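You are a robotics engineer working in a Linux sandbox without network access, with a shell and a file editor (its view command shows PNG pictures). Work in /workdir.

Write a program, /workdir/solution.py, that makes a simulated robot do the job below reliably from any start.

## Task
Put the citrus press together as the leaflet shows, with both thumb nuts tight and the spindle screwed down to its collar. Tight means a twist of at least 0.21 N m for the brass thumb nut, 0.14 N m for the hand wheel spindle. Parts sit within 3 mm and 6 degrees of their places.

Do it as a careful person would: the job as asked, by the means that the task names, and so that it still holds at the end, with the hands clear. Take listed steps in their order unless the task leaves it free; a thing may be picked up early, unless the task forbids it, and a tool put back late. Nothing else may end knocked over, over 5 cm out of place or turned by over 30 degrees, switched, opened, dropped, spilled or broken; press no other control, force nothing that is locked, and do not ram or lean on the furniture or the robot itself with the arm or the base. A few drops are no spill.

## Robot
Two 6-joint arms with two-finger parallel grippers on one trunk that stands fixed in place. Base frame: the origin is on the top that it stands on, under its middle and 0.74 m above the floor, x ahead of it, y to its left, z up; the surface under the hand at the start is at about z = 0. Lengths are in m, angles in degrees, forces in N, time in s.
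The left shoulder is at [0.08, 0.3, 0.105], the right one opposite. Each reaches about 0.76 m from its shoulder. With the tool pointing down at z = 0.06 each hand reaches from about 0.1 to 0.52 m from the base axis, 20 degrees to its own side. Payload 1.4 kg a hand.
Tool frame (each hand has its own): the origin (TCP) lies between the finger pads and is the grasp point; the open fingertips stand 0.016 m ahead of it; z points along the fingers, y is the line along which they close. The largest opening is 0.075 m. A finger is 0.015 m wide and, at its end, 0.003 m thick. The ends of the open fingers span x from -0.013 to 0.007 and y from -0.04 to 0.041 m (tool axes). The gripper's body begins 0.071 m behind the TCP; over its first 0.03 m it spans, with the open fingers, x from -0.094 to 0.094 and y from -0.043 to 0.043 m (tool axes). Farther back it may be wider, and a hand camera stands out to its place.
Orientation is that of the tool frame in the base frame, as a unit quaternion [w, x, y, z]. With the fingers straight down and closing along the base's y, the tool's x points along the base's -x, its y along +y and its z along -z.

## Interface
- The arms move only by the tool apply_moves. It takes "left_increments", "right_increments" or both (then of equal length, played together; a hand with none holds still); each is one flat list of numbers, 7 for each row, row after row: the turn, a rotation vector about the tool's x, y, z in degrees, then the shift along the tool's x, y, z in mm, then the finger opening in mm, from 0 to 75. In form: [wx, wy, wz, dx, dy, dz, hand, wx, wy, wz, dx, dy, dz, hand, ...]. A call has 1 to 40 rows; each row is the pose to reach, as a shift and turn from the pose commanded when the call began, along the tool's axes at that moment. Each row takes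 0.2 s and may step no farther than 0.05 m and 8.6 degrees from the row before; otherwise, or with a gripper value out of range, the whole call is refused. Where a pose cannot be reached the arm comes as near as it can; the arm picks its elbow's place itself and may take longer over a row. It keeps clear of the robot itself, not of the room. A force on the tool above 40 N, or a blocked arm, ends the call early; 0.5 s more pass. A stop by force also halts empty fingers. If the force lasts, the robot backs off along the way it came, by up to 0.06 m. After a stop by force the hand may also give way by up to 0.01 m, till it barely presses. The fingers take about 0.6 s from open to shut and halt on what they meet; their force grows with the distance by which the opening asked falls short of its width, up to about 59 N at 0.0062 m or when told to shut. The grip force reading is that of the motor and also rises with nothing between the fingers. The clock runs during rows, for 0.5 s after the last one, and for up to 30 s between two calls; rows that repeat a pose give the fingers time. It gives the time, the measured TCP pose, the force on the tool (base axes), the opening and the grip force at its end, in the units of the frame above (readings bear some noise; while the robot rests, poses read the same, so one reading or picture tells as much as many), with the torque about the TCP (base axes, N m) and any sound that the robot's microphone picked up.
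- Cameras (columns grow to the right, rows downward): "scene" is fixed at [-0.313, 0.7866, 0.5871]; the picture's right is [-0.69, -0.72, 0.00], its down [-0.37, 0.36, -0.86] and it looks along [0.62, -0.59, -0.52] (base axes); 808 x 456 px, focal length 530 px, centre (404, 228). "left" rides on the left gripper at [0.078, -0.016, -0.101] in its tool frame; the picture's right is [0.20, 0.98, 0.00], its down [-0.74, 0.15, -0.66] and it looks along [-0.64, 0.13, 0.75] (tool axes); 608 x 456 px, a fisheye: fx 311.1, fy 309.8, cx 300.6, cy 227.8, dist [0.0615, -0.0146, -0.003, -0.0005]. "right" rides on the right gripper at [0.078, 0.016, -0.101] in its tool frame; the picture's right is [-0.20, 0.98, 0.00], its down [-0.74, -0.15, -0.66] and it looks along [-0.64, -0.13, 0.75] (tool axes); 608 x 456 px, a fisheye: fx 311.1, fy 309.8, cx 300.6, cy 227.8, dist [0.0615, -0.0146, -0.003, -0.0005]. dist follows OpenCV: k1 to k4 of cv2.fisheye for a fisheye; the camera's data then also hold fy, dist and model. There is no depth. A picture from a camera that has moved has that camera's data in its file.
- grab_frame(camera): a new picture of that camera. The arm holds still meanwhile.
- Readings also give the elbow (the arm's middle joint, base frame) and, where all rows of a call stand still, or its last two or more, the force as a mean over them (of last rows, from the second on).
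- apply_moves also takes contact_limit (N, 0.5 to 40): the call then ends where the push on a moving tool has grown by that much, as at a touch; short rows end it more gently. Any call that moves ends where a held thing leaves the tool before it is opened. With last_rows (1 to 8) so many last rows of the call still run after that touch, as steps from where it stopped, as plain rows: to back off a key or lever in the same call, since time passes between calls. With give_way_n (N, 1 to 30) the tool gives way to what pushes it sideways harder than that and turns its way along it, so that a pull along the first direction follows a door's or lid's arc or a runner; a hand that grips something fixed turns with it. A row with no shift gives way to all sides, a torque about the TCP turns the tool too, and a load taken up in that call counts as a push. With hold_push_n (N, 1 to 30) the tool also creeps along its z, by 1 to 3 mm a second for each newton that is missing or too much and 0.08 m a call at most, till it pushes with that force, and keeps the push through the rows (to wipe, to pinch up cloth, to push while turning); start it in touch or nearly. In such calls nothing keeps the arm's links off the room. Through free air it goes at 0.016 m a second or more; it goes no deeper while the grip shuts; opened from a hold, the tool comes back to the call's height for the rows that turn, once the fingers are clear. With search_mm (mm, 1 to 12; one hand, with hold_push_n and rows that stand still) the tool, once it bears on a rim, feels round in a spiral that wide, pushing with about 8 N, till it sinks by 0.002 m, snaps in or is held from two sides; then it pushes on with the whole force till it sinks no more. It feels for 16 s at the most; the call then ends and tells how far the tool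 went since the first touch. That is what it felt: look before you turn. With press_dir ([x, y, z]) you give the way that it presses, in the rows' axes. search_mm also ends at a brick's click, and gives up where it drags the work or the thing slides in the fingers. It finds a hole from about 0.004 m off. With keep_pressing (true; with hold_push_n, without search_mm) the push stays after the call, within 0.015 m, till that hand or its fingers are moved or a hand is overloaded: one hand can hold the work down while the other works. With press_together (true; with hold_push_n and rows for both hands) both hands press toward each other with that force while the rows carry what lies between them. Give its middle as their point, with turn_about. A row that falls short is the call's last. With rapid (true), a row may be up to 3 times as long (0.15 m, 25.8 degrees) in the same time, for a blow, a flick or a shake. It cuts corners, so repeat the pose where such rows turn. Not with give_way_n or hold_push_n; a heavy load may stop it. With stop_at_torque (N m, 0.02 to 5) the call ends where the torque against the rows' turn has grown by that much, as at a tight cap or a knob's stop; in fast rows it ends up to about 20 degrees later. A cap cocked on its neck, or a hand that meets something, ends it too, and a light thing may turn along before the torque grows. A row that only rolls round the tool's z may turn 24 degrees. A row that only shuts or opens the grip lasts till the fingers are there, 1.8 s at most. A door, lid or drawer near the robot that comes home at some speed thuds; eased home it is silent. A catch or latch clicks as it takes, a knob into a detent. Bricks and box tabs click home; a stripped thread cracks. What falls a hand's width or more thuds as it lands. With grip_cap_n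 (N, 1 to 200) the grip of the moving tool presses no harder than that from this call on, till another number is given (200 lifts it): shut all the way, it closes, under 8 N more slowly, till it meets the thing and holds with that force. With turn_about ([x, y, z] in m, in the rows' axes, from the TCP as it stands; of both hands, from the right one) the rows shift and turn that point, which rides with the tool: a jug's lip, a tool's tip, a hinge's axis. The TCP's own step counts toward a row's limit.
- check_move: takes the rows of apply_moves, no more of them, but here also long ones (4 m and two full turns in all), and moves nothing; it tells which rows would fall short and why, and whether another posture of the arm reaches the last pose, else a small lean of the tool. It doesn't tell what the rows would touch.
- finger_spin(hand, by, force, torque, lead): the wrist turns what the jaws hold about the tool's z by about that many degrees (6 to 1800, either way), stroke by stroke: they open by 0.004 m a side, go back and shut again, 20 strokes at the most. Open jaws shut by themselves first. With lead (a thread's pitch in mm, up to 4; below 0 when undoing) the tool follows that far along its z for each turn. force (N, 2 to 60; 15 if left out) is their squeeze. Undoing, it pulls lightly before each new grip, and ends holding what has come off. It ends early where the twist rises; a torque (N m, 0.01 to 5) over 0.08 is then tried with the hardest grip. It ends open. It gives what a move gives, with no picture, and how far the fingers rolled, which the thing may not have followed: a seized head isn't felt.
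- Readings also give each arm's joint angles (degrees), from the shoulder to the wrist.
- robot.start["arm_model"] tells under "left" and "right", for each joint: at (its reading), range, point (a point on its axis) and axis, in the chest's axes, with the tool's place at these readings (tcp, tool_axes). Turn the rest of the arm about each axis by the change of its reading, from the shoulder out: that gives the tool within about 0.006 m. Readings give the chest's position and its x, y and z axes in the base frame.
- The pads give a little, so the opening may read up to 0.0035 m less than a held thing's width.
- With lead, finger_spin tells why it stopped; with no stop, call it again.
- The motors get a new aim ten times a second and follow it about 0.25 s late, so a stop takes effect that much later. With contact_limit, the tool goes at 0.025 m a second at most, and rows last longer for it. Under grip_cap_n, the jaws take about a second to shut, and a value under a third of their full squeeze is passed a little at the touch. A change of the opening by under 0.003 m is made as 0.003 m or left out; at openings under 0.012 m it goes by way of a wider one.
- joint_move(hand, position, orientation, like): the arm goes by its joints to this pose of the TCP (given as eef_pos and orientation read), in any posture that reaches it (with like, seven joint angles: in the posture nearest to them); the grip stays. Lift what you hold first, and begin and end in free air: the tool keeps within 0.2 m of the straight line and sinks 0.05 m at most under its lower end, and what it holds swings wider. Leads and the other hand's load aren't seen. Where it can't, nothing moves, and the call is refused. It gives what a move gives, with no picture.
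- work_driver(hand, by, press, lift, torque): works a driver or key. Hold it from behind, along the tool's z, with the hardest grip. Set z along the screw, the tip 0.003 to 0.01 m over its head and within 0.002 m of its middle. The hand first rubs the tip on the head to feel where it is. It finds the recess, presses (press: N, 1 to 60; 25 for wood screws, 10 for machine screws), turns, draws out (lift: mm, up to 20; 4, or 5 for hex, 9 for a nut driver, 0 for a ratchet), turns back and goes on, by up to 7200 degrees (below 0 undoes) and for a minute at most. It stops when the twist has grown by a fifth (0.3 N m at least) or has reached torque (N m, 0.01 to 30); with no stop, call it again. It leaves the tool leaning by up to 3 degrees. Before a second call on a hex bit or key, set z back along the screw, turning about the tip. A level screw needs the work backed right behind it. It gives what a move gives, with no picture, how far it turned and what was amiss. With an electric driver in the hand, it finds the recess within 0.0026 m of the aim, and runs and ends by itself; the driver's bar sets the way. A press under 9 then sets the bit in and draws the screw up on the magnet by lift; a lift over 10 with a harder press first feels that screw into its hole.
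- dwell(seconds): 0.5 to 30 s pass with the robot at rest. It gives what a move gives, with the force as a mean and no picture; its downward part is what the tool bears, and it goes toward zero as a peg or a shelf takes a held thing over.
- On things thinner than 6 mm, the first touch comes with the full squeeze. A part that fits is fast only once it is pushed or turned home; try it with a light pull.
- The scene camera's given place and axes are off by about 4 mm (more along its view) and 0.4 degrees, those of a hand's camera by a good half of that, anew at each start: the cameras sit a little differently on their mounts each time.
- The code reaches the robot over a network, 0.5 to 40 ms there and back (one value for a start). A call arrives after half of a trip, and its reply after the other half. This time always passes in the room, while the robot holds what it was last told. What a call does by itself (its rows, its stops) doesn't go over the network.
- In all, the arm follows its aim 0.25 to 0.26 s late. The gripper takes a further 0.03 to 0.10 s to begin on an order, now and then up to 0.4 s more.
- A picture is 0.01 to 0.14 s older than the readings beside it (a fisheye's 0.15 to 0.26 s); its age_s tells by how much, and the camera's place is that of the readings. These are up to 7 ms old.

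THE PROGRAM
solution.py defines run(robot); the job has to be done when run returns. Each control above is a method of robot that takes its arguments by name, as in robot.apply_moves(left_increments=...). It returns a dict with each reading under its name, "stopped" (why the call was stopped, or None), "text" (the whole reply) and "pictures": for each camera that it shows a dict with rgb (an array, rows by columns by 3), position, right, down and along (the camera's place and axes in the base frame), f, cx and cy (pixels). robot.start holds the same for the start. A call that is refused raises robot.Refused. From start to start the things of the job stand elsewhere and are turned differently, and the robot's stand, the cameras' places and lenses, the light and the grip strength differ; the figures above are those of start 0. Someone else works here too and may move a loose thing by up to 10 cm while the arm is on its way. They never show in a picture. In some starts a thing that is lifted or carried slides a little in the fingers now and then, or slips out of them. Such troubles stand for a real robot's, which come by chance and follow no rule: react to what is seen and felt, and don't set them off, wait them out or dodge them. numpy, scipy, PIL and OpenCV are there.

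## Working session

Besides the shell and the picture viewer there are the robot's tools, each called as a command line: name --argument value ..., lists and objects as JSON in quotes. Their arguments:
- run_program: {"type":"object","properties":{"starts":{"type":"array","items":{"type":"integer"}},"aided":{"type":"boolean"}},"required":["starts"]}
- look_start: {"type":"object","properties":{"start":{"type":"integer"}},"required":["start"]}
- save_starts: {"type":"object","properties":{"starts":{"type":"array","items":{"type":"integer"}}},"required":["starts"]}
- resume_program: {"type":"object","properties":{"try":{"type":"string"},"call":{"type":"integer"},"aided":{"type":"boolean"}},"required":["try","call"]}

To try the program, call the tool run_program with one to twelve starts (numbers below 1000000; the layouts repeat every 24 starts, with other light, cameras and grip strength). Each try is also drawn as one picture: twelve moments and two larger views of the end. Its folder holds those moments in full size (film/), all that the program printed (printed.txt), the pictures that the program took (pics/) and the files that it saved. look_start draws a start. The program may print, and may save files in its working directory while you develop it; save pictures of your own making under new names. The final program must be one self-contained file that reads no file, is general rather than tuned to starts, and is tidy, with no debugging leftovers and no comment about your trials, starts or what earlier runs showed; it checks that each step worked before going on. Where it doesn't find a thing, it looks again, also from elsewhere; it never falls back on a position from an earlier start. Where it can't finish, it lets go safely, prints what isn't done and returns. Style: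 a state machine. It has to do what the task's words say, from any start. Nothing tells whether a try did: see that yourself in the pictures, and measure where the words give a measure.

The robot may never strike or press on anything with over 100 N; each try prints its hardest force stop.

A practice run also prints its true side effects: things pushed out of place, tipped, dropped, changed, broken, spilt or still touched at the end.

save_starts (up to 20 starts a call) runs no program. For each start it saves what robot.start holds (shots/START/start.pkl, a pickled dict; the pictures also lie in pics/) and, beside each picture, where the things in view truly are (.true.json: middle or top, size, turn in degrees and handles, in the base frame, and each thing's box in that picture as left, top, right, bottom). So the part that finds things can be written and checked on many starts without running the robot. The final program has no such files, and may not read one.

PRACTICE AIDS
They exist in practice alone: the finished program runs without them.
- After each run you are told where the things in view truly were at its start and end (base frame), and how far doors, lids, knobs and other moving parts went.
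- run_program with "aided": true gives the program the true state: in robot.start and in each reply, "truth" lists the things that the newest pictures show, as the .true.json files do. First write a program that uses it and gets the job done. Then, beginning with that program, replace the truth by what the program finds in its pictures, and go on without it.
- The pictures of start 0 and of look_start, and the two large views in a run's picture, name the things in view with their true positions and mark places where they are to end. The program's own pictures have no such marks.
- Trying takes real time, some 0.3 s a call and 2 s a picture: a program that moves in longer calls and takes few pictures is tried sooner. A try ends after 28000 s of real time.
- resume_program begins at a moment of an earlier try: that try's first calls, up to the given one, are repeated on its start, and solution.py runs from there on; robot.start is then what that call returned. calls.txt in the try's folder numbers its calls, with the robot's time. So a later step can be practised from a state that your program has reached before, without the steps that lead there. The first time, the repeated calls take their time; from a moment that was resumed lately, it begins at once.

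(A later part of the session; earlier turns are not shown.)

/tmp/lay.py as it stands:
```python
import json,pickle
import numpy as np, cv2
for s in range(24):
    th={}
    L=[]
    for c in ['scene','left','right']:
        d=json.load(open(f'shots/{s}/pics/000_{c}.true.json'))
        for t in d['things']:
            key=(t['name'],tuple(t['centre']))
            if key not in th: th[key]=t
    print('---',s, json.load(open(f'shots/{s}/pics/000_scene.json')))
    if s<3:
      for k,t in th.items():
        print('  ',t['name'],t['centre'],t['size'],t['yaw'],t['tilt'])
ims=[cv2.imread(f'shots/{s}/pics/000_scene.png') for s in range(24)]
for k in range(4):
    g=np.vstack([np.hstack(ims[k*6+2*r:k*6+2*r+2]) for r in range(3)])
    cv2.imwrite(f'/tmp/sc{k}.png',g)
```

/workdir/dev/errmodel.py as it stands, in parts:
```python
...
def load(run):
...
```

```bash
cd /workdir; cat src/50_scene.py src/60_planner.py src/70_rig.py; cat dev/off.py
```

```text
# ---------------------------------------------------------------------------------------------
# The scene: where everything is, and how well that is known
# ---------------------------------------------------------------------------------------------
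@dataclass(eq=False)
class Thing:
    """A part. Its pose is relative to its holder: the table (None), an arm's tool or another thing."""
    kind: Kind
    slot: slice
    pose: np.ndarray = None
    holder: object = None
    fitted: bool = False  # it has its place in the press
    agreement: float = 0.0  # how well its outline met the last picture that should have shown it

    @property
    def name(self):
        return self.kind.name

    def world(self):
        if self.holder is None:
            return self.pose
        return (self.holder.tool() if isinstance(self.holder, Arm) else self.holder.world()) @ self.pose


@dataclass
class Sighting:
    """What one picture says on the twist of a thing against the camera."""
    twist: np.ndarray
    information: np.ndarray
    pull: np.ndarray
    agreement: float
    count: int


FEW_POINTS = 14
AGREEMENT = 0.3


class Scene:
    def __init__(self, start):
        size = len(CALIBRATION)
        self.arms = [Arm('left', start, 0), Arm('right', start, size)]
        kinds = (BASE, LEAFLET, BOARD, YOKE, SIEVE, CONE, NUT, NUT, SLEEVE, SLEEVE, SPINDLE, CRADLE, FUNNEL, CUP, DOME)
        self.things = [Thing(kind, slice(2 * size + 6 * i, 2 * size + 6 * i + 6)) for i, kind in enumerate(kinds)]
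        self.base = self.things[0]
        self.covariance = np.diag(np.r_[CALIBRATION_SPREAD, CALIBRATION_SPREAD, np.zeros(6 * len(kinds))] ** 2)
        self.last_read = {arm: arm.read for arm in self.arms}
        chest = 1000 * np.array(start['chest position'])
        foot = Shape(Lathe([(0, 0), (58, 0), (58, 8), (48, 8), (48, 150), (0, 150)]))
        mast = Shape(Lathe([(0, 0), (56, 0), (56, 110), (0, 110)]),
                     Block([(x + lean, y, z) for x in (-35, 35) for y in (-35, 35) for lean, z in ((0, 100), (-160, 700))]))
        self.fixtures = [(foot, arm.foot) for arm in self.arms] + [(mast, shift(*chest[:2]))]

    def other(self, arm):
        return self.arms[arm is self.arms[0]]

    def all(self, kind):
        return [thing for thing in self.things if thing.kind is kind]

    def known(self):
        return [thing for thing in self.things if thing.pose is not None]

    def tall_things(self):
        return [thing for thing in self.known() if thing.kind is LEAFLET]

    # --- the filter ---

    def arm_slopes(self, arm, read, lag, camera=False):
        """How the tool or the camera moves (as a twist in the base frame) with the filter's state."""
        links = link_poses(arm.root, read + arm.joint_error(read, lag))
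        slopes = np.zeros((6, len(self.covariance)))
        slopes[:, arm.slot] = np.hstack([joint_twists(links) * term for term in arm.error_terms(read, lag)]
                                        + [adjoint(arm.root @ shift(z=-105)), adjoint(links[-1] @ arm.mount) * camera])
        return slopes

    def slopes(self, thing):
        """The same for a thing, or for whatever may hold one."""
        if thing is None:
            return np.zeros((6, len(self.covariance)))
        if isinstance(thing, Arm):
            return self.arm_slopes(thing, thing.read, thing.aim - thing.read)
        slopes = self.slopes(thing.holder)
        slopes[:, thing.slot] = adjoint(thing.world())
        return slopes

    def moved(self, arm, read):
        """The passing errors of an arm's joints are forgotten as the joints move."""
        change = np.abs(read - self.last_read[arm])
        self.last_read[arm] = read
        kept = np.exp(-change / 12 - 0.15 * np.tanh(change / 0.3))
        cells = np.arange(arm.slot.start, arm.slot.stop)[PASSING]
        arm.calibration[PASSING] *= kept
        self.covariance[cells] *= kept[:, None]
        self.covariance[:, cells] *= kept
        self.covariance[cells, cells] += (1 - kept ** 2) * CALIBRATION_SPREAD[PASSING] ** 2

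    def put(self, thing, world, holder, spread, frame=None):
        """Take a thing to be at a pose from now on, forgetting what was known before."""
        thing.holder, thing.pose = holder, shift()
        thing.pose = inverse(thing.world()) @ world
        self.covariance[thing.slot] = self.covariance[:, thing.slot] = 0
        self.loosen(thing, spread, frame)

    def loosen(self, thing, spread, frame=None):
        """Allow for a twist of that spread, in the given frame or else upright at the thing's middle."""
        world = thing.world()
        if frame is None:
            frame = shift(*carry(world, [thing.kind.shape.middle * [1, 1, 0.3]])[0])
        root = adjoint(inverse(world) @ frame) * spread
        self.covariance[thing.slot, thing.slot] += root @ root.T

    def doubt(self, thing, point, against):
        """Covariance (3 x 3, base frame) of a point of a thing against another thing or a tool."""
        lever = adjoint(shift(*-carry(thing.world(), [point])[0]))[3:]
        slopes = lever @ (self.slopes(thing) - self.slopes(against))
        return slopes @ self.covariance @ slopes.T

    def relative_slopes(self, view, thing):
        return adjoint(inverse(thing.world())) @ (self.slopes(thing) - self.arm_slopes(view.arm, view.read, view.lag, True))

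    def absorb(self, slopes, information, pull):
        """The Kalman update for a measurement in information form."""
        shared = self.covariance @ slopes.T
        gain = shared @ np.linalg.inv(np.eye(len(pull)) + information @ slopes @ shared)
        change = gain @ pull
        self.covariance -= gain @ information @ shared.T
        self.covariance = (self.covariance + self.covariance.T) / 2
        for arm in self.arms:
            arm.calibration += change[arm.slot]
        for thing in self.known():
            thing.pose = thing.pose @ twisted(change[thing.slot])

    # --- fitting outlines ---

    def hidden(self, view, points, things):
        eye, hidden = view.camera()[:3, 3], view.screened(points)
        for shape, pose in self.fixtures + [(thing.kind.shape, thing.world()) for thing in things]:
            hidden |= shape.hides(carry(inverse(pose), [eye])[0], carry(inverse(pose), points))
        return hidden

    def visible_edges(self, view, thing, world):
        """The edge points (in its own axes) that a thing at that pose would show in the view."""
        shape, relative = thing.kind.shape, inverse(view.camera()) @ world
        middle = carry(relative, [shape.middle])[0]
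        if angle_between(middle, np.eye(3)[Z]) > 60 + np.degrees(shape.size / length(middle)) or length(middle) > 800:
            return np.zeros((2, 0, 3))
        eye = inverse(relative)[:3, 3]
        points, directions = shape.edges(eye, np.clip(length(middle) / 75, max(1.5, shape.size / 45), 12))
        shown = view.covers(view.pixels(carry(relative, points))) & (length(np.cross(unit(points - eye), directions)) > 0.25)
        shown[shown] = ~shape.hides(eye, points[shown])
        others = [other for other in self.known() if other is not thing]
        shown[shown] = ~self.hidden(view, carry(world, points[shown]), others)
        return points[shown], directions[shown]

    def sight(self, view, thing):
        """Fit a thing's outline to a picture, within what is known of its pose. None if too little shows."""
        world = thing.world()
        relative = inverse(view.camera()) @ world
        points, directions = self.visible_edges(view, thing, world)
        if len(points) < FEW_POINTS:
            return None
        slopes = self.relative_slopes(view, thing)
        prior = slopes @ self.covariance @ slopes.T + 1e-6 * np.eye(6)
        outline, twist = Outline(view, relative, points, directions), np.zeros(6)
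        doubt = outline.doubt(prior)
        if doubt > 1.5:
            twist = outline.search(prior)
        for spreads in ((2.5, 2, 1.5), (1.5, 1.2, 1), (1, 0.8, 0.7, 0.7))[0 if doubt > 8 else 1 if doubt > 1.5 else 2:]:
            if twist.any():
                points, directions = self.visible_edges(view, thing, world @ twisted(twist))
                if len(points) < FEW_POINTS:
                    return None
                outline = Outline(view, relative @ twisted(twist), points, directions)
            outline.find_edges(round(2 * spreads[0]) + 2)
            start = twist
            for spread in spreads:
                information, pull = outline.match(twist - start, spread)
                pull = pull + information @ start
                twist = np.linalg.solve(information + np.linalg.inv(prior), pull)
        # The edges of one picture err together: by a shift, by their scale and by a slight turn.
        eye, middle = inverse(relative)[:3, 3], points.mean(0)
        pixel = length(middle - eye) / view.focal[0]
        share = pixel / np.sqrt((length(points - middle) ** 2).mean())
        facing = Rotation.align_vectors([middle - eye], [[0, 0, 1]])[0].as_matrix()
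        common = adjoint(pose_of(facing, middle)) * [15 * share, 15 * share, 6 * share, 0.15 * pixel, 0.15 * pixel,
                                                     0.25 * share * length(middle - eye)]
        weaken = np.linalg.inv(np.eye(6) + information @ common @ common.T)
        return Sighting(twist, weaken @ information, weaken @ pull, outline.agreement.mean(), len(points))

    def measure(self, view, things=None):
        """Update the scene from a picture. Returns the sighting of each thing that should show in it."""
        self.moved(view.arm, view.read)
        sightings = {}
        for thing in self.known() if things is None else things:
            sighting = self.sight(view, thing)
            if sighting:
                sightings[thing], thing.agreement = sighting, sighting.agreement
                if sighting.agreement > AGREEMENT and thing.kind is not LEAFLET:
                    self.absorb(self.relative_slopes(view, thing), sighting.information, sighting.pull)
        self.moved(view.arm, view.arm.read)
        return sightings

    # --- finding things ---

    def state(self):
        return (self.covariance.copy(), dict(self.last_read), [arm.calibration.copy() for arm in self.arms],
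                [(thing.pose, thing.holder) for thing in self.things])

    def restore(self, state):
        covariance, last_read, calibrations, poses = state
        self.covariance, self.last_read = covariance.copy(), dict(last_read)
        for arm, calibration in zip(self.arms, calibrations):
            arm.calibration = calibration.copy()
        for thing, (pose, holder) in zip(self.things, poses):
            thing.pose, thing.holder = pose, holder

    def best_views(self, views, thing, count):
        """The views that show the most of a thing from the nearest."""
        world, worth = thing.world(), []
        for view in views:
            points, _ = self.visible_edges(view, thing, world)
            worth.append(len(points) / length(view.camera()[:3, 3] - world[:3, 3]) * (len(points) >= FEW_POINTS))
        return [views[i] for i in np.argsort(worth)[::-1][:count] if worth[i]]

    def try_out(self, thing, guesses, views, holder=None):
        """Fit a thing to several views from each guess (merit, pose, spread). Keep the best, if it is good."""
        before, best, best_score = self.state(), None, AGREEMENT
        for merit, pose, spread in guesses:
            self.put(thing, pose, holder, spread)
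            chosen = self.best_views(views, thing, 4)
            for view in chosen[:2]:
                self.measure(view, [thing])
            scores = [sighting.agreement for view in chosen[::-1] for sighting in self.measure(view, [thing]).values()]
            score = np.sum(scores) / (len(scores) + 0.3) + 0.5 * (merit - 0.2)
            if score > best_score:
                best, best_score = self.state(), score
            self.restore(before)
        if best:
            self.restore(best)
            thing.agreement = best_score
        return best is not None

    def detect(self, thing, overhead, rests=None):
        """Look for a thing on the table where nothing else is. Returns whether it was found."""
        thing.pose = thing.holder = None

        def free(xy):
            points = np.c_[xy, np.full(len(xy), 10)]
            taken = np.zeros(len(xy), bool)
            for shape, pose in self.fixtures + [(other.kind.shape, other.world()) for other in self.known()]:
                inside = carry(inverse(pose), points)
                taken |= ((inside > shape.low - [3, 3, 0]) & (inside < shape.high + 3)).all(1) & (shape.gap(inside) < 25)
            return ~taken

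        guesses = []
        for rest in rests or thing.kind.rests[:1]:
            spread = [0.02, 0.02, 3 if thing.kind.period else 0.02, 3, 3, 0.1] if rest[2, 2] > 0.99 else [4, 4, 4, 3, 3, 1.5]
            guesses += [(merit, pose, spread) for merit, pose in overhead.candidates(thing.kind, rest, free)]
        guesses.sort(key=lambda guess: -guess[0])
        guesses = [guess for guess in guesses[:4] if guess[0] > 0.6 * guesses[0][0]]
        return self.try_out(thing, guesses, [view for view, _, _ in overhead.views])


# ---------------------------------------------------------------------------------------------
# Planning: clearance, routes, grasps and viewpoints
# ---------------------------------------------------------------------------------------------
ROOMY = 30.0  # more clearance than this is no better
CRUISE = 48.0  # on its way a hand keeps clear of this height, in case a part has been moved
WALL = 115.0  # the wall stands at least this far behind the leaflet's middle
JOINT_COST = np.array([1.3, 1.3, 1.3, 0.8, 0.7, 0.6])
HIGH = np.array([0, -20, 85, 55, 0, 0], float)  # drawn in, above everything on the table


def ball_gaps(centres, radii, other_centres, other_radii):
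    squares = (centres ** 2).sum(-1)[..., :, None] + (other_centres ** 2).sum(-1)[..., None, :]
    squares -= 2 * centres @ np.swapaxes(other_centres, -1, -2)
    return (np.sqrt(np.abs(squares)) - radii[:, None] - other_radii).min((-1, -2))


def load_balls(thing, pose):
    """Balls along the rims and flanks of a thing that lies at that pose in the tool."""
    points, _ = thing.kind.shape.edges(np.array([500.0, 0, 0]), 11)
    points = points[np.unique(np.round(points / 9), axis=0, return_index=True)[1]]
    return np.c_[carry(pose, points), np.full(len(points), 2)]


class Planner:
    def __init__(self, scene):
        self.scene = scene

    def clearance(self, arm, q, opening, load=(), ignore=(), floor=None, alone=False):
        """The least gap (mm) that the arm has in each posture.

        With a floor, the hand has to keep above that height; without, the fingertips and the load
        may go down to the table. With `alone` the other arm is left out.
        """
        centres, radii = arm.balls(np.nan_to_num(q), opening, load)
        count, fingers = len(load), 2 * len(FINGER_BALLS)
        hand = count + fingers + len(arm.hand_balls)
        gaps = centres[..., 2] - radii - (floor or 0)
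        if floor is None:
            gaps[:, :count] = ROOMY
            gaps[:, count:count + fingers] += np.tile(np.clip(FINGER_BALLS[:, 2] + 25, 0, ROOMY), 2)
        for leaflet in self.scene.tall_things():
            gaps = np.minimum(gaps, WALL - carry(inverse(leaflet.world()), centres)[..., 1] - radii)
        things = [thing for thing in self.scene.known() if thing not in ignore and thing.holder is not arm]
        for index, (shape, pose) in enumerate(self.scene.fixtures + [(thing.kind.shape, thing.world()) for thing in things]):
            near = length(centres - carry(pose, [shape.middle])[0]) < shape.size + radii + ROOMY
            if index < len(self.scene.fixtures):
                near[:, -len(LINK_BALLS[1]):] = False
            if near.any():
                gap = shape.gap(carry(inverse(pose), centres[near])) - np.broadcast_to(radii, near.shape)[near]
                gaps[near] = np.minimum(gaps[near], np.where(gap < 45 - radii[near.nonzero()[1]], gap, ROOMY))
        upper = slice(-len(LINK_BALLS[1]) - 2, None)
        least = np.minimum(gaps.min(1), ball_gaps(centres[:, :hand], radii[:hand], centres[:, upper], radii[upper]))
        if not alone:
            other = self.scene.other(arm)
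            other_centres, other_radii = other.balls(other.q, other.opening)
            least = np.minimum(least, ball_gaps(centres, radii, other_centres[0], other_radii) - 10)
        return np.where(np.atleast_1d(arm.leeway(q)) > 0, np.minimum(least, ROOMY), -ROOMY)

    def route(self, arm, goal):
        """Postures that lead to the goal on straight joint moves: a lazily checked road map."""
        load = load_balls(arm.load, arm.load.pose) if arm.load else ()
        ends = np.array([np.clip(arm.q, *(arm.limits + arm.calibration[ZERO, None] + [3, -3]).T), goal])

        def room(q):
            return self.clearance(arm, q, arm.opening, load, floor=CRUISE)

        end_room = room(ends)

        def passable(a, b):
            q = np.linspace(a, b, int(np.abs((b - a) * JOINT_COST).max() / 2) + 2)
            from_ends = np.abs((q[:, None] - ends) * JOINT_COST).max(2)
            return (room(q) >= np.minimum((end_room - 2 + np.maximum(from_ends - 4, 0)).min(1), 20)).all()

        if passable(*ends):
            return [goal]
        high = np.array([HIGH + [end[0], 0, 0, 0, 0, 0] for end in ends])
        nodes = [ends] + [ends + share * (high - ends) for share in (0.25, 0.5, 1)]
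        nodes += [arm.solve(shift(z=rise) @ arm.tool(ends)) for rise in (40, 90, 150)]
        nodes += [ends - [0, back, 0, 0, 0, 0] for back in (12, 25)]
        for count in (30, 100, 200):
            between = RANDOM.uniform(size=(count, 1))
            lifted = RANDOM.uniform(size=(count, 1))
            nodes.append((1 - lifted) * (ends[0] + between * (ends[1] - ends[0])) + lifted * (high[0] + between * (high[1] - high[0]))
                         + RANDOM.normal(size=(count, 6)) * np.sqrt(count) * [1.5, 2, 2, 2, 2, 3])
            stops = np.vstack(nodes)
            stops = np.vstack([ends, stops[2:][room(stops[2:]) > 15]])
            cost = length((stops[:, None] - stops) * JOINT_COST) + 15
            checked = set()
            for _ in range(150):
                distance, before = dijkstra(cost, indices=1, return_predecessors=True)
                if distance[0] > 5000:
                    break
                path = [0]
                while path[-1] != 1:
                    path.append(before[path[-1]])
                for a, b in zip(path, path[1:]):
                    if (a, b) not in checked and not passable(stops[a], stops[b]):
                        cost[a, b] = cost[b, a] = 1e4
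                        break
                    checked.add((a, b))
                else:
                    return list(stops[path[1:]])
        raise Setback(f'the {arm.name} arm finds no free way')

    def viewpoint(self, arm, points, distances=(150, 260), avoid=(), elevations=(25, 85), subjects=()):
        """A posture from which the arm's camera sees the points well, across the directions to avoid."""
        scene, middle, count = self.scene, np.mean(points, 0), 1500
        distance = RANDOM.uniform(*distances, count)
        toward = heading(middle - arm.foot[:3, 3]) + RANDOM.uniform(-110, 110, count)
        sight = pointing(toward, 90 - RANDOM.uniform(*elevations, count))
        ahead = turn(Y, RANDOM.uniform(-2, 24, count)) @ turn(X, RANDOM.uniform(-18, 18, count))
        tools = sight @ turn(Z, RANDOM.uniform(-40, 40, count)) @ ahead
        eyes = middle - distance[:, None] * sight[:, :3, Z]
        tools[:, :3, 3] = eyes - tools[:, :3, :3] @ arm.mount[:3, 3]
        q = arm.solve(tools)
        worth = -distance / 150 - length(np.nan_to_num(q - arm.q) * JOINT_COST) / 300
        for direction in avoid:
            worth += 2 * np.minimum(length(np.cross(sight[:, :3, Z], unit(direction))), 0.85)
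        chosen = np.flatnonzero(arm.leeway(q) > 4)
        chosen = chosen[np.argsort(-worth[chosen])[:250]]
        if len(chosen):
            chosen = chosen[self.clearance(arm, q[chosen], arm.opening, floor=CRUISE) > 18][:40]
        other = scene.other(arm)
        other_centres, other_radii = other.balls(other.q, other.opening)
        fingers = 2 * len(FINGER_BALLS)
        screens = scene.fixtures + hand_shapes(other.tool(), other.opening)
        screens += [(thing.kind.shape, thing.world()) for thing in scene.known() if thing not in subjects]
        for index in chosen:
            hidden = behind_balls(eyes[index], points, other_centres[0, fingers:], other_radii[fingers:])
            for shape, pose in screens + hand_shapes(tools[index], arm.opening):
                hidden |= shape.hides(carry(inverse(pose), [eyes[index]])[0], carry(inverse(pose), points))
            worth[index] -= 4 * hidden.mean() + 10 * (hidden.mean() > 0.7)
        chosen = chosen[worth[chosen] > -8]
        return q[chosen[worth[chosen].argmax()]] if len(chosen) else None


# ---------------------------------------------------------------------------------------------
# Moving and looking
# ---------------------------------------------------------------------------------------------
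MAX_ROWS = 40


def row_lengths(tools):
    """The steps between tool poses, as shares of the longest row that is used."""
    steps = twist_of(inverse(tools[:-1]) @ tools[1:])
    return np.maximum(length(steps[:, :3]) / 7.5, length(steps[:, 3:]) / 42)


class Rig:
    def __init__(self, robot, scene, planner):
        self.robot, self.scene, self.planner = robot, scene, planner

    def play(self, arm, aims, grip=None, **options):
        """Send rows of joint aims (as the robot reckons them). Returns why they were cut short, if they were."""
        aims = np.vstack([arm.aim, aims])
        pieces = np.ceil(row_lengths(arm.drawn_tool(aims)) / 1.08).clip(1).astype(int)
        aims = np.vstack([np.linspace(a, b, count + 1)[1:] for a, b, count in zip(aims, aims[1:], pieces)])
        arm.grip = arm.grip if grip is None else float(np.clip(grip, 0, OPEN))
        for first in range(0, len(aims), MAX_ROWS):
            batch = aims[first:first + MAX_ROWS]
            rows = twist_of(inverse(arm.drawn_tool(arm.aim)) @ arm.drawn_tool(batch))
            rows = np.c_[rows, np.full(len(rows), arm.grip)]
            try:
                reply = self.robot.apply_moves(**{arm.name + '_increments': rows.round(4).ravel().tolist()}, **options)
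            except self.robot.Refused as refusal:
                raise Setback(f'the move was refused ({refusal})') from None
            for each in self.scene.arms:
                each.take(reply)
            self.scene.moved(arm, arm.read)
            cut = reply['stopped'] or next((key for key in reply if 'out of reach' in key), None)
            arm.aim = arm.read.copy() if cut else batch[-1]
            if cut:
                return cut
        return None

    def must_play(self, arm, aims, grip=None, **options):
        cut = self.play(arm, aims, grip, **options)
        if cut:
            raise Setback(f'the {arm.name} arm was stopped ({cut})')

    def follow(self, arm, stops, grip=None):
        """Go through postures on straight joint moves, easing in and out of each."""
        aims, here = [], arm.aim
        for stop in stops:
            line = np.linspace(here, arm.reading_for(stop) + arm.bias, 60)
            steps = np.maximum(row_lengths(arm.drawn_tool(line)), np.abs(line[1] - line[0]).max() / 9) + 1e-6
            covered = np.r_[0, np.cumsum(steps)]
            count = int(np.ceil(covered[-1] + 1.2))
            speeds = np.minimum(1, 0.4 * np.minimum(np.arange(count) + 1, count - np.arange(count)))
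            shares = np.interp(np.cumsum(speeds) / speeds.sum() * covered[-1], covered, np.linspace(0, 1, len(line)))
            aims.append(here + shares[:, None] * (line[-1] - here))
            here = line[-1]
        self.must_play(arm, np.vstack(aims + [here]), grip)

    def travel(self, arm, goal, grip=None):
        self.follow(arm, self.planner.route(arm, goal), grip)

    def look(self, arm):
        picture = self.robot.grab_frame(camera=arm.name)['pictures'][arm.name]
        return View(picture, arm, self.scene.other(arm))


"""offline helpers: load the src library and replay recorded pictures"""
import pickle,glob,sys,time,numpy as np,cv2
sys.path.insert(0,'/workdir/dev')
for f in sorted(glob.glob('/workdir/src/*.py')): exec(compile(open(f).read(),f,'exec'))
np.set_printoptions(precision=2,linewidth=220,suppress=True)
NAMES={'press base':BASE,'steel juice cup':CUP,'yellow pulp sieve':SIEVE,'funnel cradle':CRADLE,'press funnel':FUNNEL,'orange reamer cone':CONE,'press dome':DOME,'green yoke':YOKE,'long black sleeve':SLEEVE,'hand wheel spindle':SPINDLE,'brass thumb nut':NUT,'beech peg board':BOARD,'leaflet':LEAFLET}
def true_pose(t):
    k=NAMES[t['name']];c=np.array(t['centre'])*1000
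    return shift(*c)@turn(Z,t['yaw'])@turn(Y,t['tilt'])@shift(z=-t['size'][2]*500)
def old_views(run,scene):
    import lib0
    L=pickle.load(open(f'/workdir/runs/{run}/log.pkl','rb'));V=[];arms={a.name:a for a in scene.arms}
    for e in L:
        if e[0]=='move':
            for a in scene.arms: a.take(e[4])
            arms[e[1]].aim=lib0.ik(e[1],e[2],e[3])
        if e[0]=='pic':
            p=dict(e[3]);p['rgb']=cv2.imdecode(p['png'],1)[:,:,::-1].copy();v=View(p,arms[e[1]],scene.other(arms[e[1]]));v.truth=e[5];v.tag=e[2];V.append(v)
    return V
def start_of(s): return pickle.load(open(f'/workdir/shots/{s}/start.pkl','rb'))
def overlay(scene,v,k=2,things=None,flip=True):
    im=cv2.resize((255*(v.rgb[:,:,::-1]/255.)**.75).astype(np.uint8),None,fx=k,fy=k,interpolation=cv2.INTER_CUBIC)
    for t in things or scene.known():
        w=t.world();P,_=scene.visible_edges(v,t,w)
        for u in v.pixels(carry(inverse(v.camera())@w,P)):
            u=((u+.5)*k).astype(int);im[u[1]-(k>2):u[1]+1,u[0]-(k>2):u[0]+1]=(0,0,255) if t.kind.colour not in('orange',) else (255,0,0)
    return cv2.rotate(im,cv2.ROTATE_180) if flip else im
def grid(ims,n,path='/tmp/a.png'):
    h=max(i.shape[0] for i in ims);w=max(i.shape[1] for i in ims)
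    ims=[cv2.copyMakeBorder(i,0,h-i.shape[0],0,w-i.shape[1],cv2.BORDER_CONSTANT) for i in ims]
    while len(ims)%n: ims.append(np.zeros_like(ims[0]))
    cv2.imwrite(path,np.vstack([np.hstack(ims[i:i+n]) for i in range(0,len(ims),n)]))
def seed(scene,T,noise=0):
    used=set()
    for t in T:
        if t['name'] not in NAMES: continue
        th=[x for x in scene.all(NAMES[t['name']]) if x not in used][0];used.add(th)
        th.true=true_pose(t);scene.put(th,shift(*RANDOM.normal(size=2)*noise)@th.true,None,[.02,.02,3*bool(th.kind.period),3+noise,3+noise,.1] if th.kind is not SPINDLE else [2,2,3,3,3,1])
```

View /workdir/start0/pics/000_scene.png

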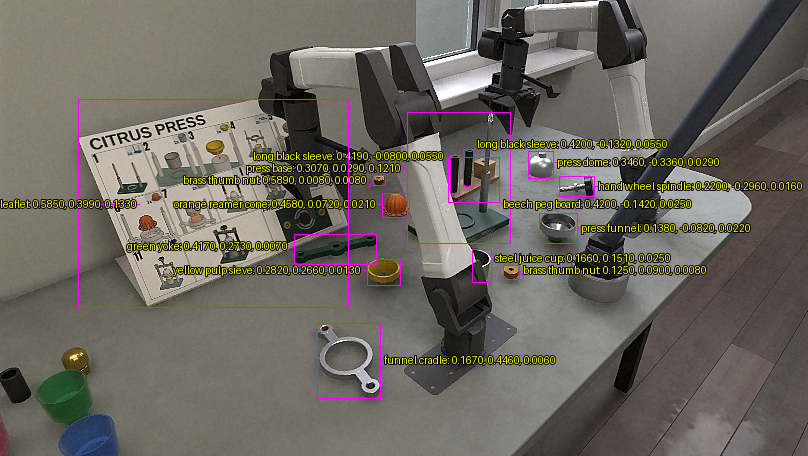

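```bash
cd /workdir; cat dev/lay.py; cat dev/survey_opt.py; ls runs; cat runs/010*/calls.txt | head; python3 - <<'E'
import pickle
s=pickle.load(open('shots/0/start.pkl','rb'))
print([k for k in s])
print(s['text'][:1500])
E
cat shots/0/pics/*scene*.true.json | head -c 2500; ls shots/0/pics
```

```text
import json,pickle
import numpy as np, cv2
def things(s):
    th={}
    for c in ['scene','left','right']:
        d=json.load(open(f'/workdir/shots/{s}/pics/000_{c}.true.json'))
        for t in d['things']:
            key=(t['name'],tuple(t['centre']))
            if key not in th: th[key]=t
    return list(th.values())
if __name__=='__main__':
  tiles=[]
  S=400
  def P(x,y): return (int(270-y*S),int(310-x*S))
  col={'press base':(0,120,0),'steel juice cup':(120,120,120),'yellow pulp sieve':(0,220,220),'funnel cradle':(200,150,150),'press funnel':(80,80,200),'orange reamer cone':(0,120,255),'press dome':(200,0,200),'green yoke':(0,200,0),'long black sleeve':(0,0,0),'hand wheel spindle':(255,0,0),'brass thumb nut':(0,160,200),'beech peg board':(100,170,230),'leaflet':(180,180,180)}
  for s in range(24):
    im=np.full((360,520,3),255,np.uint8)
    for y in(-.3,.3):
        cv2.circle(im,P(.06,y),16,(0,0,0),1); cv2.circle(im,P(.06,y),int(.5*S),(220,220,220),1)
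    cv2.circle(im,P(0,0),16,(0,0,0),1)
    T=things(s)
    d=pickle.load(open(f'shots/{s}/start.pkl','rb'))
    for t in T:
        c=t['centre'];a=np.radians(t['yaw']);sx,sy,_=t['size']
        if abs(sx-sy)<.002 and t['tilt']<20:
            cv2.circle(im,P(*c[:2]),int(sx/2*S),col.get(t['name'],(255,200,255)),-1)
        else:
            if t['tilt']>20: sx=0.078
            R=np.array([[np.cos(a),-np.sin(a)],[np.sin(a),np.cos(a)]])
            pts=[P(*(np.array(c[:2])+R@np.array([i*sx/2,j*sy/2]))) for i,j in[(1,1),(1,-1),(-1,-1),(-1,1)]]
            cv2.polylines(im,[np.array(pts)],True,col.get(t['name'],(255,200,255)),2)
            cv2.line(im,P(*c[:2]),P(*(np.array(c[:2])+R@np.array([sx/2,0]))),col.get(t['name'],(255,200,255)),1)
    for h in('left','right'):
        cv2.drawMarker(im,P(*d[h+'_eef_pos'][:2]),(0,0,255))
    cv2.putText(im,f'{s} n={len(T)}',(5,20),0,.6,(0,0,0),2)
    cv2.rectangle(im,(0,0),(519,359),(0,0,0),1)
    tiles.append(im)
    print(s,len(T),d['left_eef_pos'],d['right_eef_pos'],d['chest position'],sorted(set((t['name'],t['tilt'],tuple(t['foot_top_z'])) for t in T if t['tilt']>2)), set(col)-set(t['name'] for t in T))
  for k in range(2):
    cv2.imwrite(f'/tmp/lay{k}.png',np.vstack([np.hstack(tiles[k*12+3*r:k*12+3*r+3]) for r in range(4)]))
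exec(open('/workdir/dev/off.py').read())
from lay import things
st=start_of(0);sc=Scene(st);L,R=sc.arms;pl=Planner(sc)
pts=np.array([np.array(t['centre'][:2])*1000 for s in range(24) for t in things(s) if t['name'] in NAMES and t['name']!='leaflet']+[carry(true_pose(t),[(x,-96,0)])[0,:2] for s in range(24) for t in things(s) if t['name']=='leaflet' for x in(0,200)])
g=np.stack(np.meshgrid(np.arange(-200,760,25),np.arange(-700,701,25),indexing='ij'),-1).reshape(-1,2)
d=length(g[:,None]-pts).min(1);imp=np.clip(1.3-d/90,0,1);P=np.c_[g,np.full(len(g),15.)]
mirror=np.arange(len(g)).reshape(-1,57)[:,::-1].ravel()
R.read=R.aim=HIGH+[-40,0,0,0,0,0]
rng=np.random.default_rng(0);Q=rng.uniform([-95,-50,30,20,-55,-70],[75,25,110,80,55,70],(60000,6))
c,r=L.balls(Q,75);low=(c[...,2]-r)[:,:45].min(1);rad=(np.hypot(c[...,0]-60,c[...,1]-300)+r).max(1)
ok=(low>288)&(low<380)&(rad<480)&(L.leeway(Q)>7);Q=Q[ok][:3000];Q=Q[pl.clearance(L,Q,75)>25];print(len(Q))
W=[];C=[]
for q in Q:
    L.read=L.aim=q;v=View(st['pictures']['left'],L,R);cam=v.camera();u=v.pixels(carry(inverse(cam),P));ray=cam[:3,3]-P
    s=v.covers(u)&(unit(ray)[:,2]>.55);s[s]=~sc.hidden(v,P[s],[]) if s.any() else s[s]
    s=cv2.erode(s.reshape(-1,57).astype(np.uint8),np.array([[0,1,0],[1,1,1],[0,1,0]],np.uint8)).ravel()
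    W.append(s*(unit(ray)[:,2]*350/np.maximum(length(ray),300))**2)
W=np.array(W);W2=np.minimum(W,.7)+np.minimum(W,.7)[:,mirror]
def util(x): return (imp*(1-np.exp(-x/.6))).sum(-1)
sel=[]
for k in range(8): sel.append(util(W2[sel].sum(0)+W2).argmax())
for it in range(4):
    for k in range(8): sel[k]=util(W2[sel[:k]+sel[k+1:]].sum(0)+W2).argmax()
print(util(W2[sel].sum(0))/imp.sum());sel.sort(key=lambda i:Q[i,0]);print(Q[sel].round().astype(int).tolist())
n=((W[sel]>0).sum(0)+(W[sel]>0).sum(0)[mirror]).reshape(-1,57);im=cv2.applyColorMap(cv2.resize((n*40).clip(0,255).astype(np.uint8)[::-1,::-1],None,fx=14,fy=14,interpolation=0),cv2.COLORMAP_JET)
for x,y in pts: cv2.circle(im,(int((712-y)/25*14),int((762-x)/25*14)),2,(255,255,255),-1)
cv2.imwrite('/tmp/a.png',im)
003_start0
004_start0
005_start0
005_start24
005_start3
006_start0
007_start0
007_start13
007_start2
007_start22
007_start26
007_start7
008_start0
009_start0
009_start13
009_start2
010_start2
1 2.6 s apply_moves
2 5.1 s apply_moves
3 8.0 s apply_moves
4 8.9 s apply_moves
5 12.8 s apply_moves
6 16.8 s apply_moves
7 17.7 s apply_moves
8 21.6 s apply_moves
9 25.6 s apply_moves
10 26.5 s apply_moves
['stopped', 'text', 'time_s', 'left_eef_pos', 'left_orientation', 'left_force', 'left_ft_torque', 'left_opening', 'left_gripper_force', 'left_joint angles', 'left_elbow', 'right_eef_pos', 'right_orientation', 'right_force', 'right_ft_torque', 'right_opening', 'right_gripper_force', 'right_joint angles', 'right_elbow', 'chest position', 'chest axes', 'pictures', 'arm_model']
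time_s: 0.0
left_eef_pos: [0.3981, 0.2943, 0.1255]
left_orientation: [-0.004, -0.001, 1.0, -0.006]
left_force: [-0.5, 0.1, -0.3]
left_ft_torque: [-0.04, -0.03, 0.0]
left_opening: 0.075
left_gripper_force: 0.0
left_joint angles: [0.5, 25.3, 0.0, 73.4, 81.7, 89.3, 0.6]
left_elbow: [0.1931, 0.299, 0.3439]
right_eef_pos: [0.3964, -0.2949, 0.1283]
right_orientation: [-0.012, 0.001, 1.0, 0.004]
right_force: [0.8, 0.3, -0.2]
right_ft_torque: [0.01, 0.01, -0.01]
right_opening: 0.075
right_gripper_force: 0.0
right_joint angles: [0.5, 25.9, 0.0, 72.2, 83.3, 89.5, 0.6]
right_elbow: [0.1949, -0.299, 0.3419]
chest position: [0.0001, 0.0, 0.105]
chest axes: [[1.0, 0.0, 0.0], [0.0, 1.0, 0.0], [0.0, 0.0, 1.0]]
{"time_s": 0.0, "things": [{"name": "press base", "centre": [0.307, 0.029, 0.121], "size": [0.19, 0.12, 0.241], "yaw": -95.0, "tilt": 0, "foot_top_z": [0.0, 0.241], "box": [407, 112, 510, 243]}, {"name": "steel juice cup", "centre": [0.166, 0.151, 0.025], "size": [0.058, 0.058, 0.05], "yaw": 4.0, "tilt": 0, "foot_top_z": [0.0, 0.05], "box": [472, 249, 491, 282]}, {"name": "yellow pulp sieve", "centre": [0.282, 0.266, 0.013], "size": [0.059, 0.059, 0.026], "yaw": -61.0, "tilt": 0, "foot_top_z": [0.0, 0.026], "box": [367, 259, 400, 285]}, {"name": "funnel cradle", "centre": [0.167, 0.446, 0.006], "size": [0.17, 0.08, 0.012], "yaw": -10.0, "tilt": 0, "foot_top_z": [0.0, 0.012], "box": [317, 323, 380, 398]}, {"name": "press funnel", "centre": [0.138, -0.082, 0.022], "size": [0.072, 0.072, 0.044], "yaw": -130.0, "tilt": 0, "foot_top_z": [0.0, 0.044], "box": [539, 213, 577, 243]}, {"name": "orange reamer cone", "centre": [0.458, 0.072, 0.021], "size": [0.063, 0.063, 0.041], "yaw": -145.0, "tilt": 0, "foot_top_z": [0.0, 0.041], "box": [382, 193, 409, 217]}, {"name": "press dome", "centre":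 [0.346, -0.336, 0.029], "size": [0.061, 0.061, 0.058], "yaw": 41.0, "tilt": 0, "foot_top_z": [0.0, 0.058], "box": [528, 151, 553, 178]}, {"name": "green yoke", "centre": [0.417, 0.273, 0.007], "size": [0.17, 0.034, 0.014], "yaw": -109.0, "tilt": 0, "foot_top_z": [0.0, 0.014], "box": [294, 234, 376, 264]}, {"name": "long black sleeve", "centre": [0.419, -0.08, 0.055], "size": [0.019, 0.019, 0.09], "yaw": -89.0, "tilt": 0, "foot_top_z": [0.01, 0.1], "box": [450, 155, 459, 193]}, {"name": "long black sleeve", "centre": [0.42, -0.132, 0.055], "size": [0.019, 0.019, 0.09], "yaw": -89.0, "tilt": 0, "foot_top_z": [0.01, 0.1], "box": [463, 149, 473, 186]}, {"name": "hand wheel spindle", "centre": [0.22, -0.296, 0.016], "size": [0.05, 0.05, 0.078], "yaw": -31.0, "tilt": 72, "foot_top_z": [-0.028, 0.06], "box": [559, 176, 594, 196]}, {"name": "brass thumb nut", "centre": [0.125, 0.09, 0.008], "size": [0.028, 0.028, 0.016], "yaw": 0.0, "tilt": 0, "foot_top_z": [0.0, 0.016], "box": [503, 265, 519, 279]}, {"name": "brass thumb nut", "centre": [0.589, 0.008, 0.008], "size": [0.028, 0.028, 0.016], "yaw": 73.0, "tilt": 0, "foot_top_z": [0.0, 0.016], "box": [373, 175, 385, 185]}, {"name": "beech peg board", "centre": [0.42, -0.142, 0.025], "size": [0.17, 0.056, 0.05], "yaw": -89.0, "tilt": 0, "foot_top_z": [0.0, 0.05], "box": [448, 157, 499, 202]}, {"name": "leaflet", "centre": [0.585, 0.399, 0000_left.json
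000_left.png
000_left.true.json
000_right.json
000_right.png
000_right.true.json
000_scene.json
000_scene.png
000_scene.true.json
```

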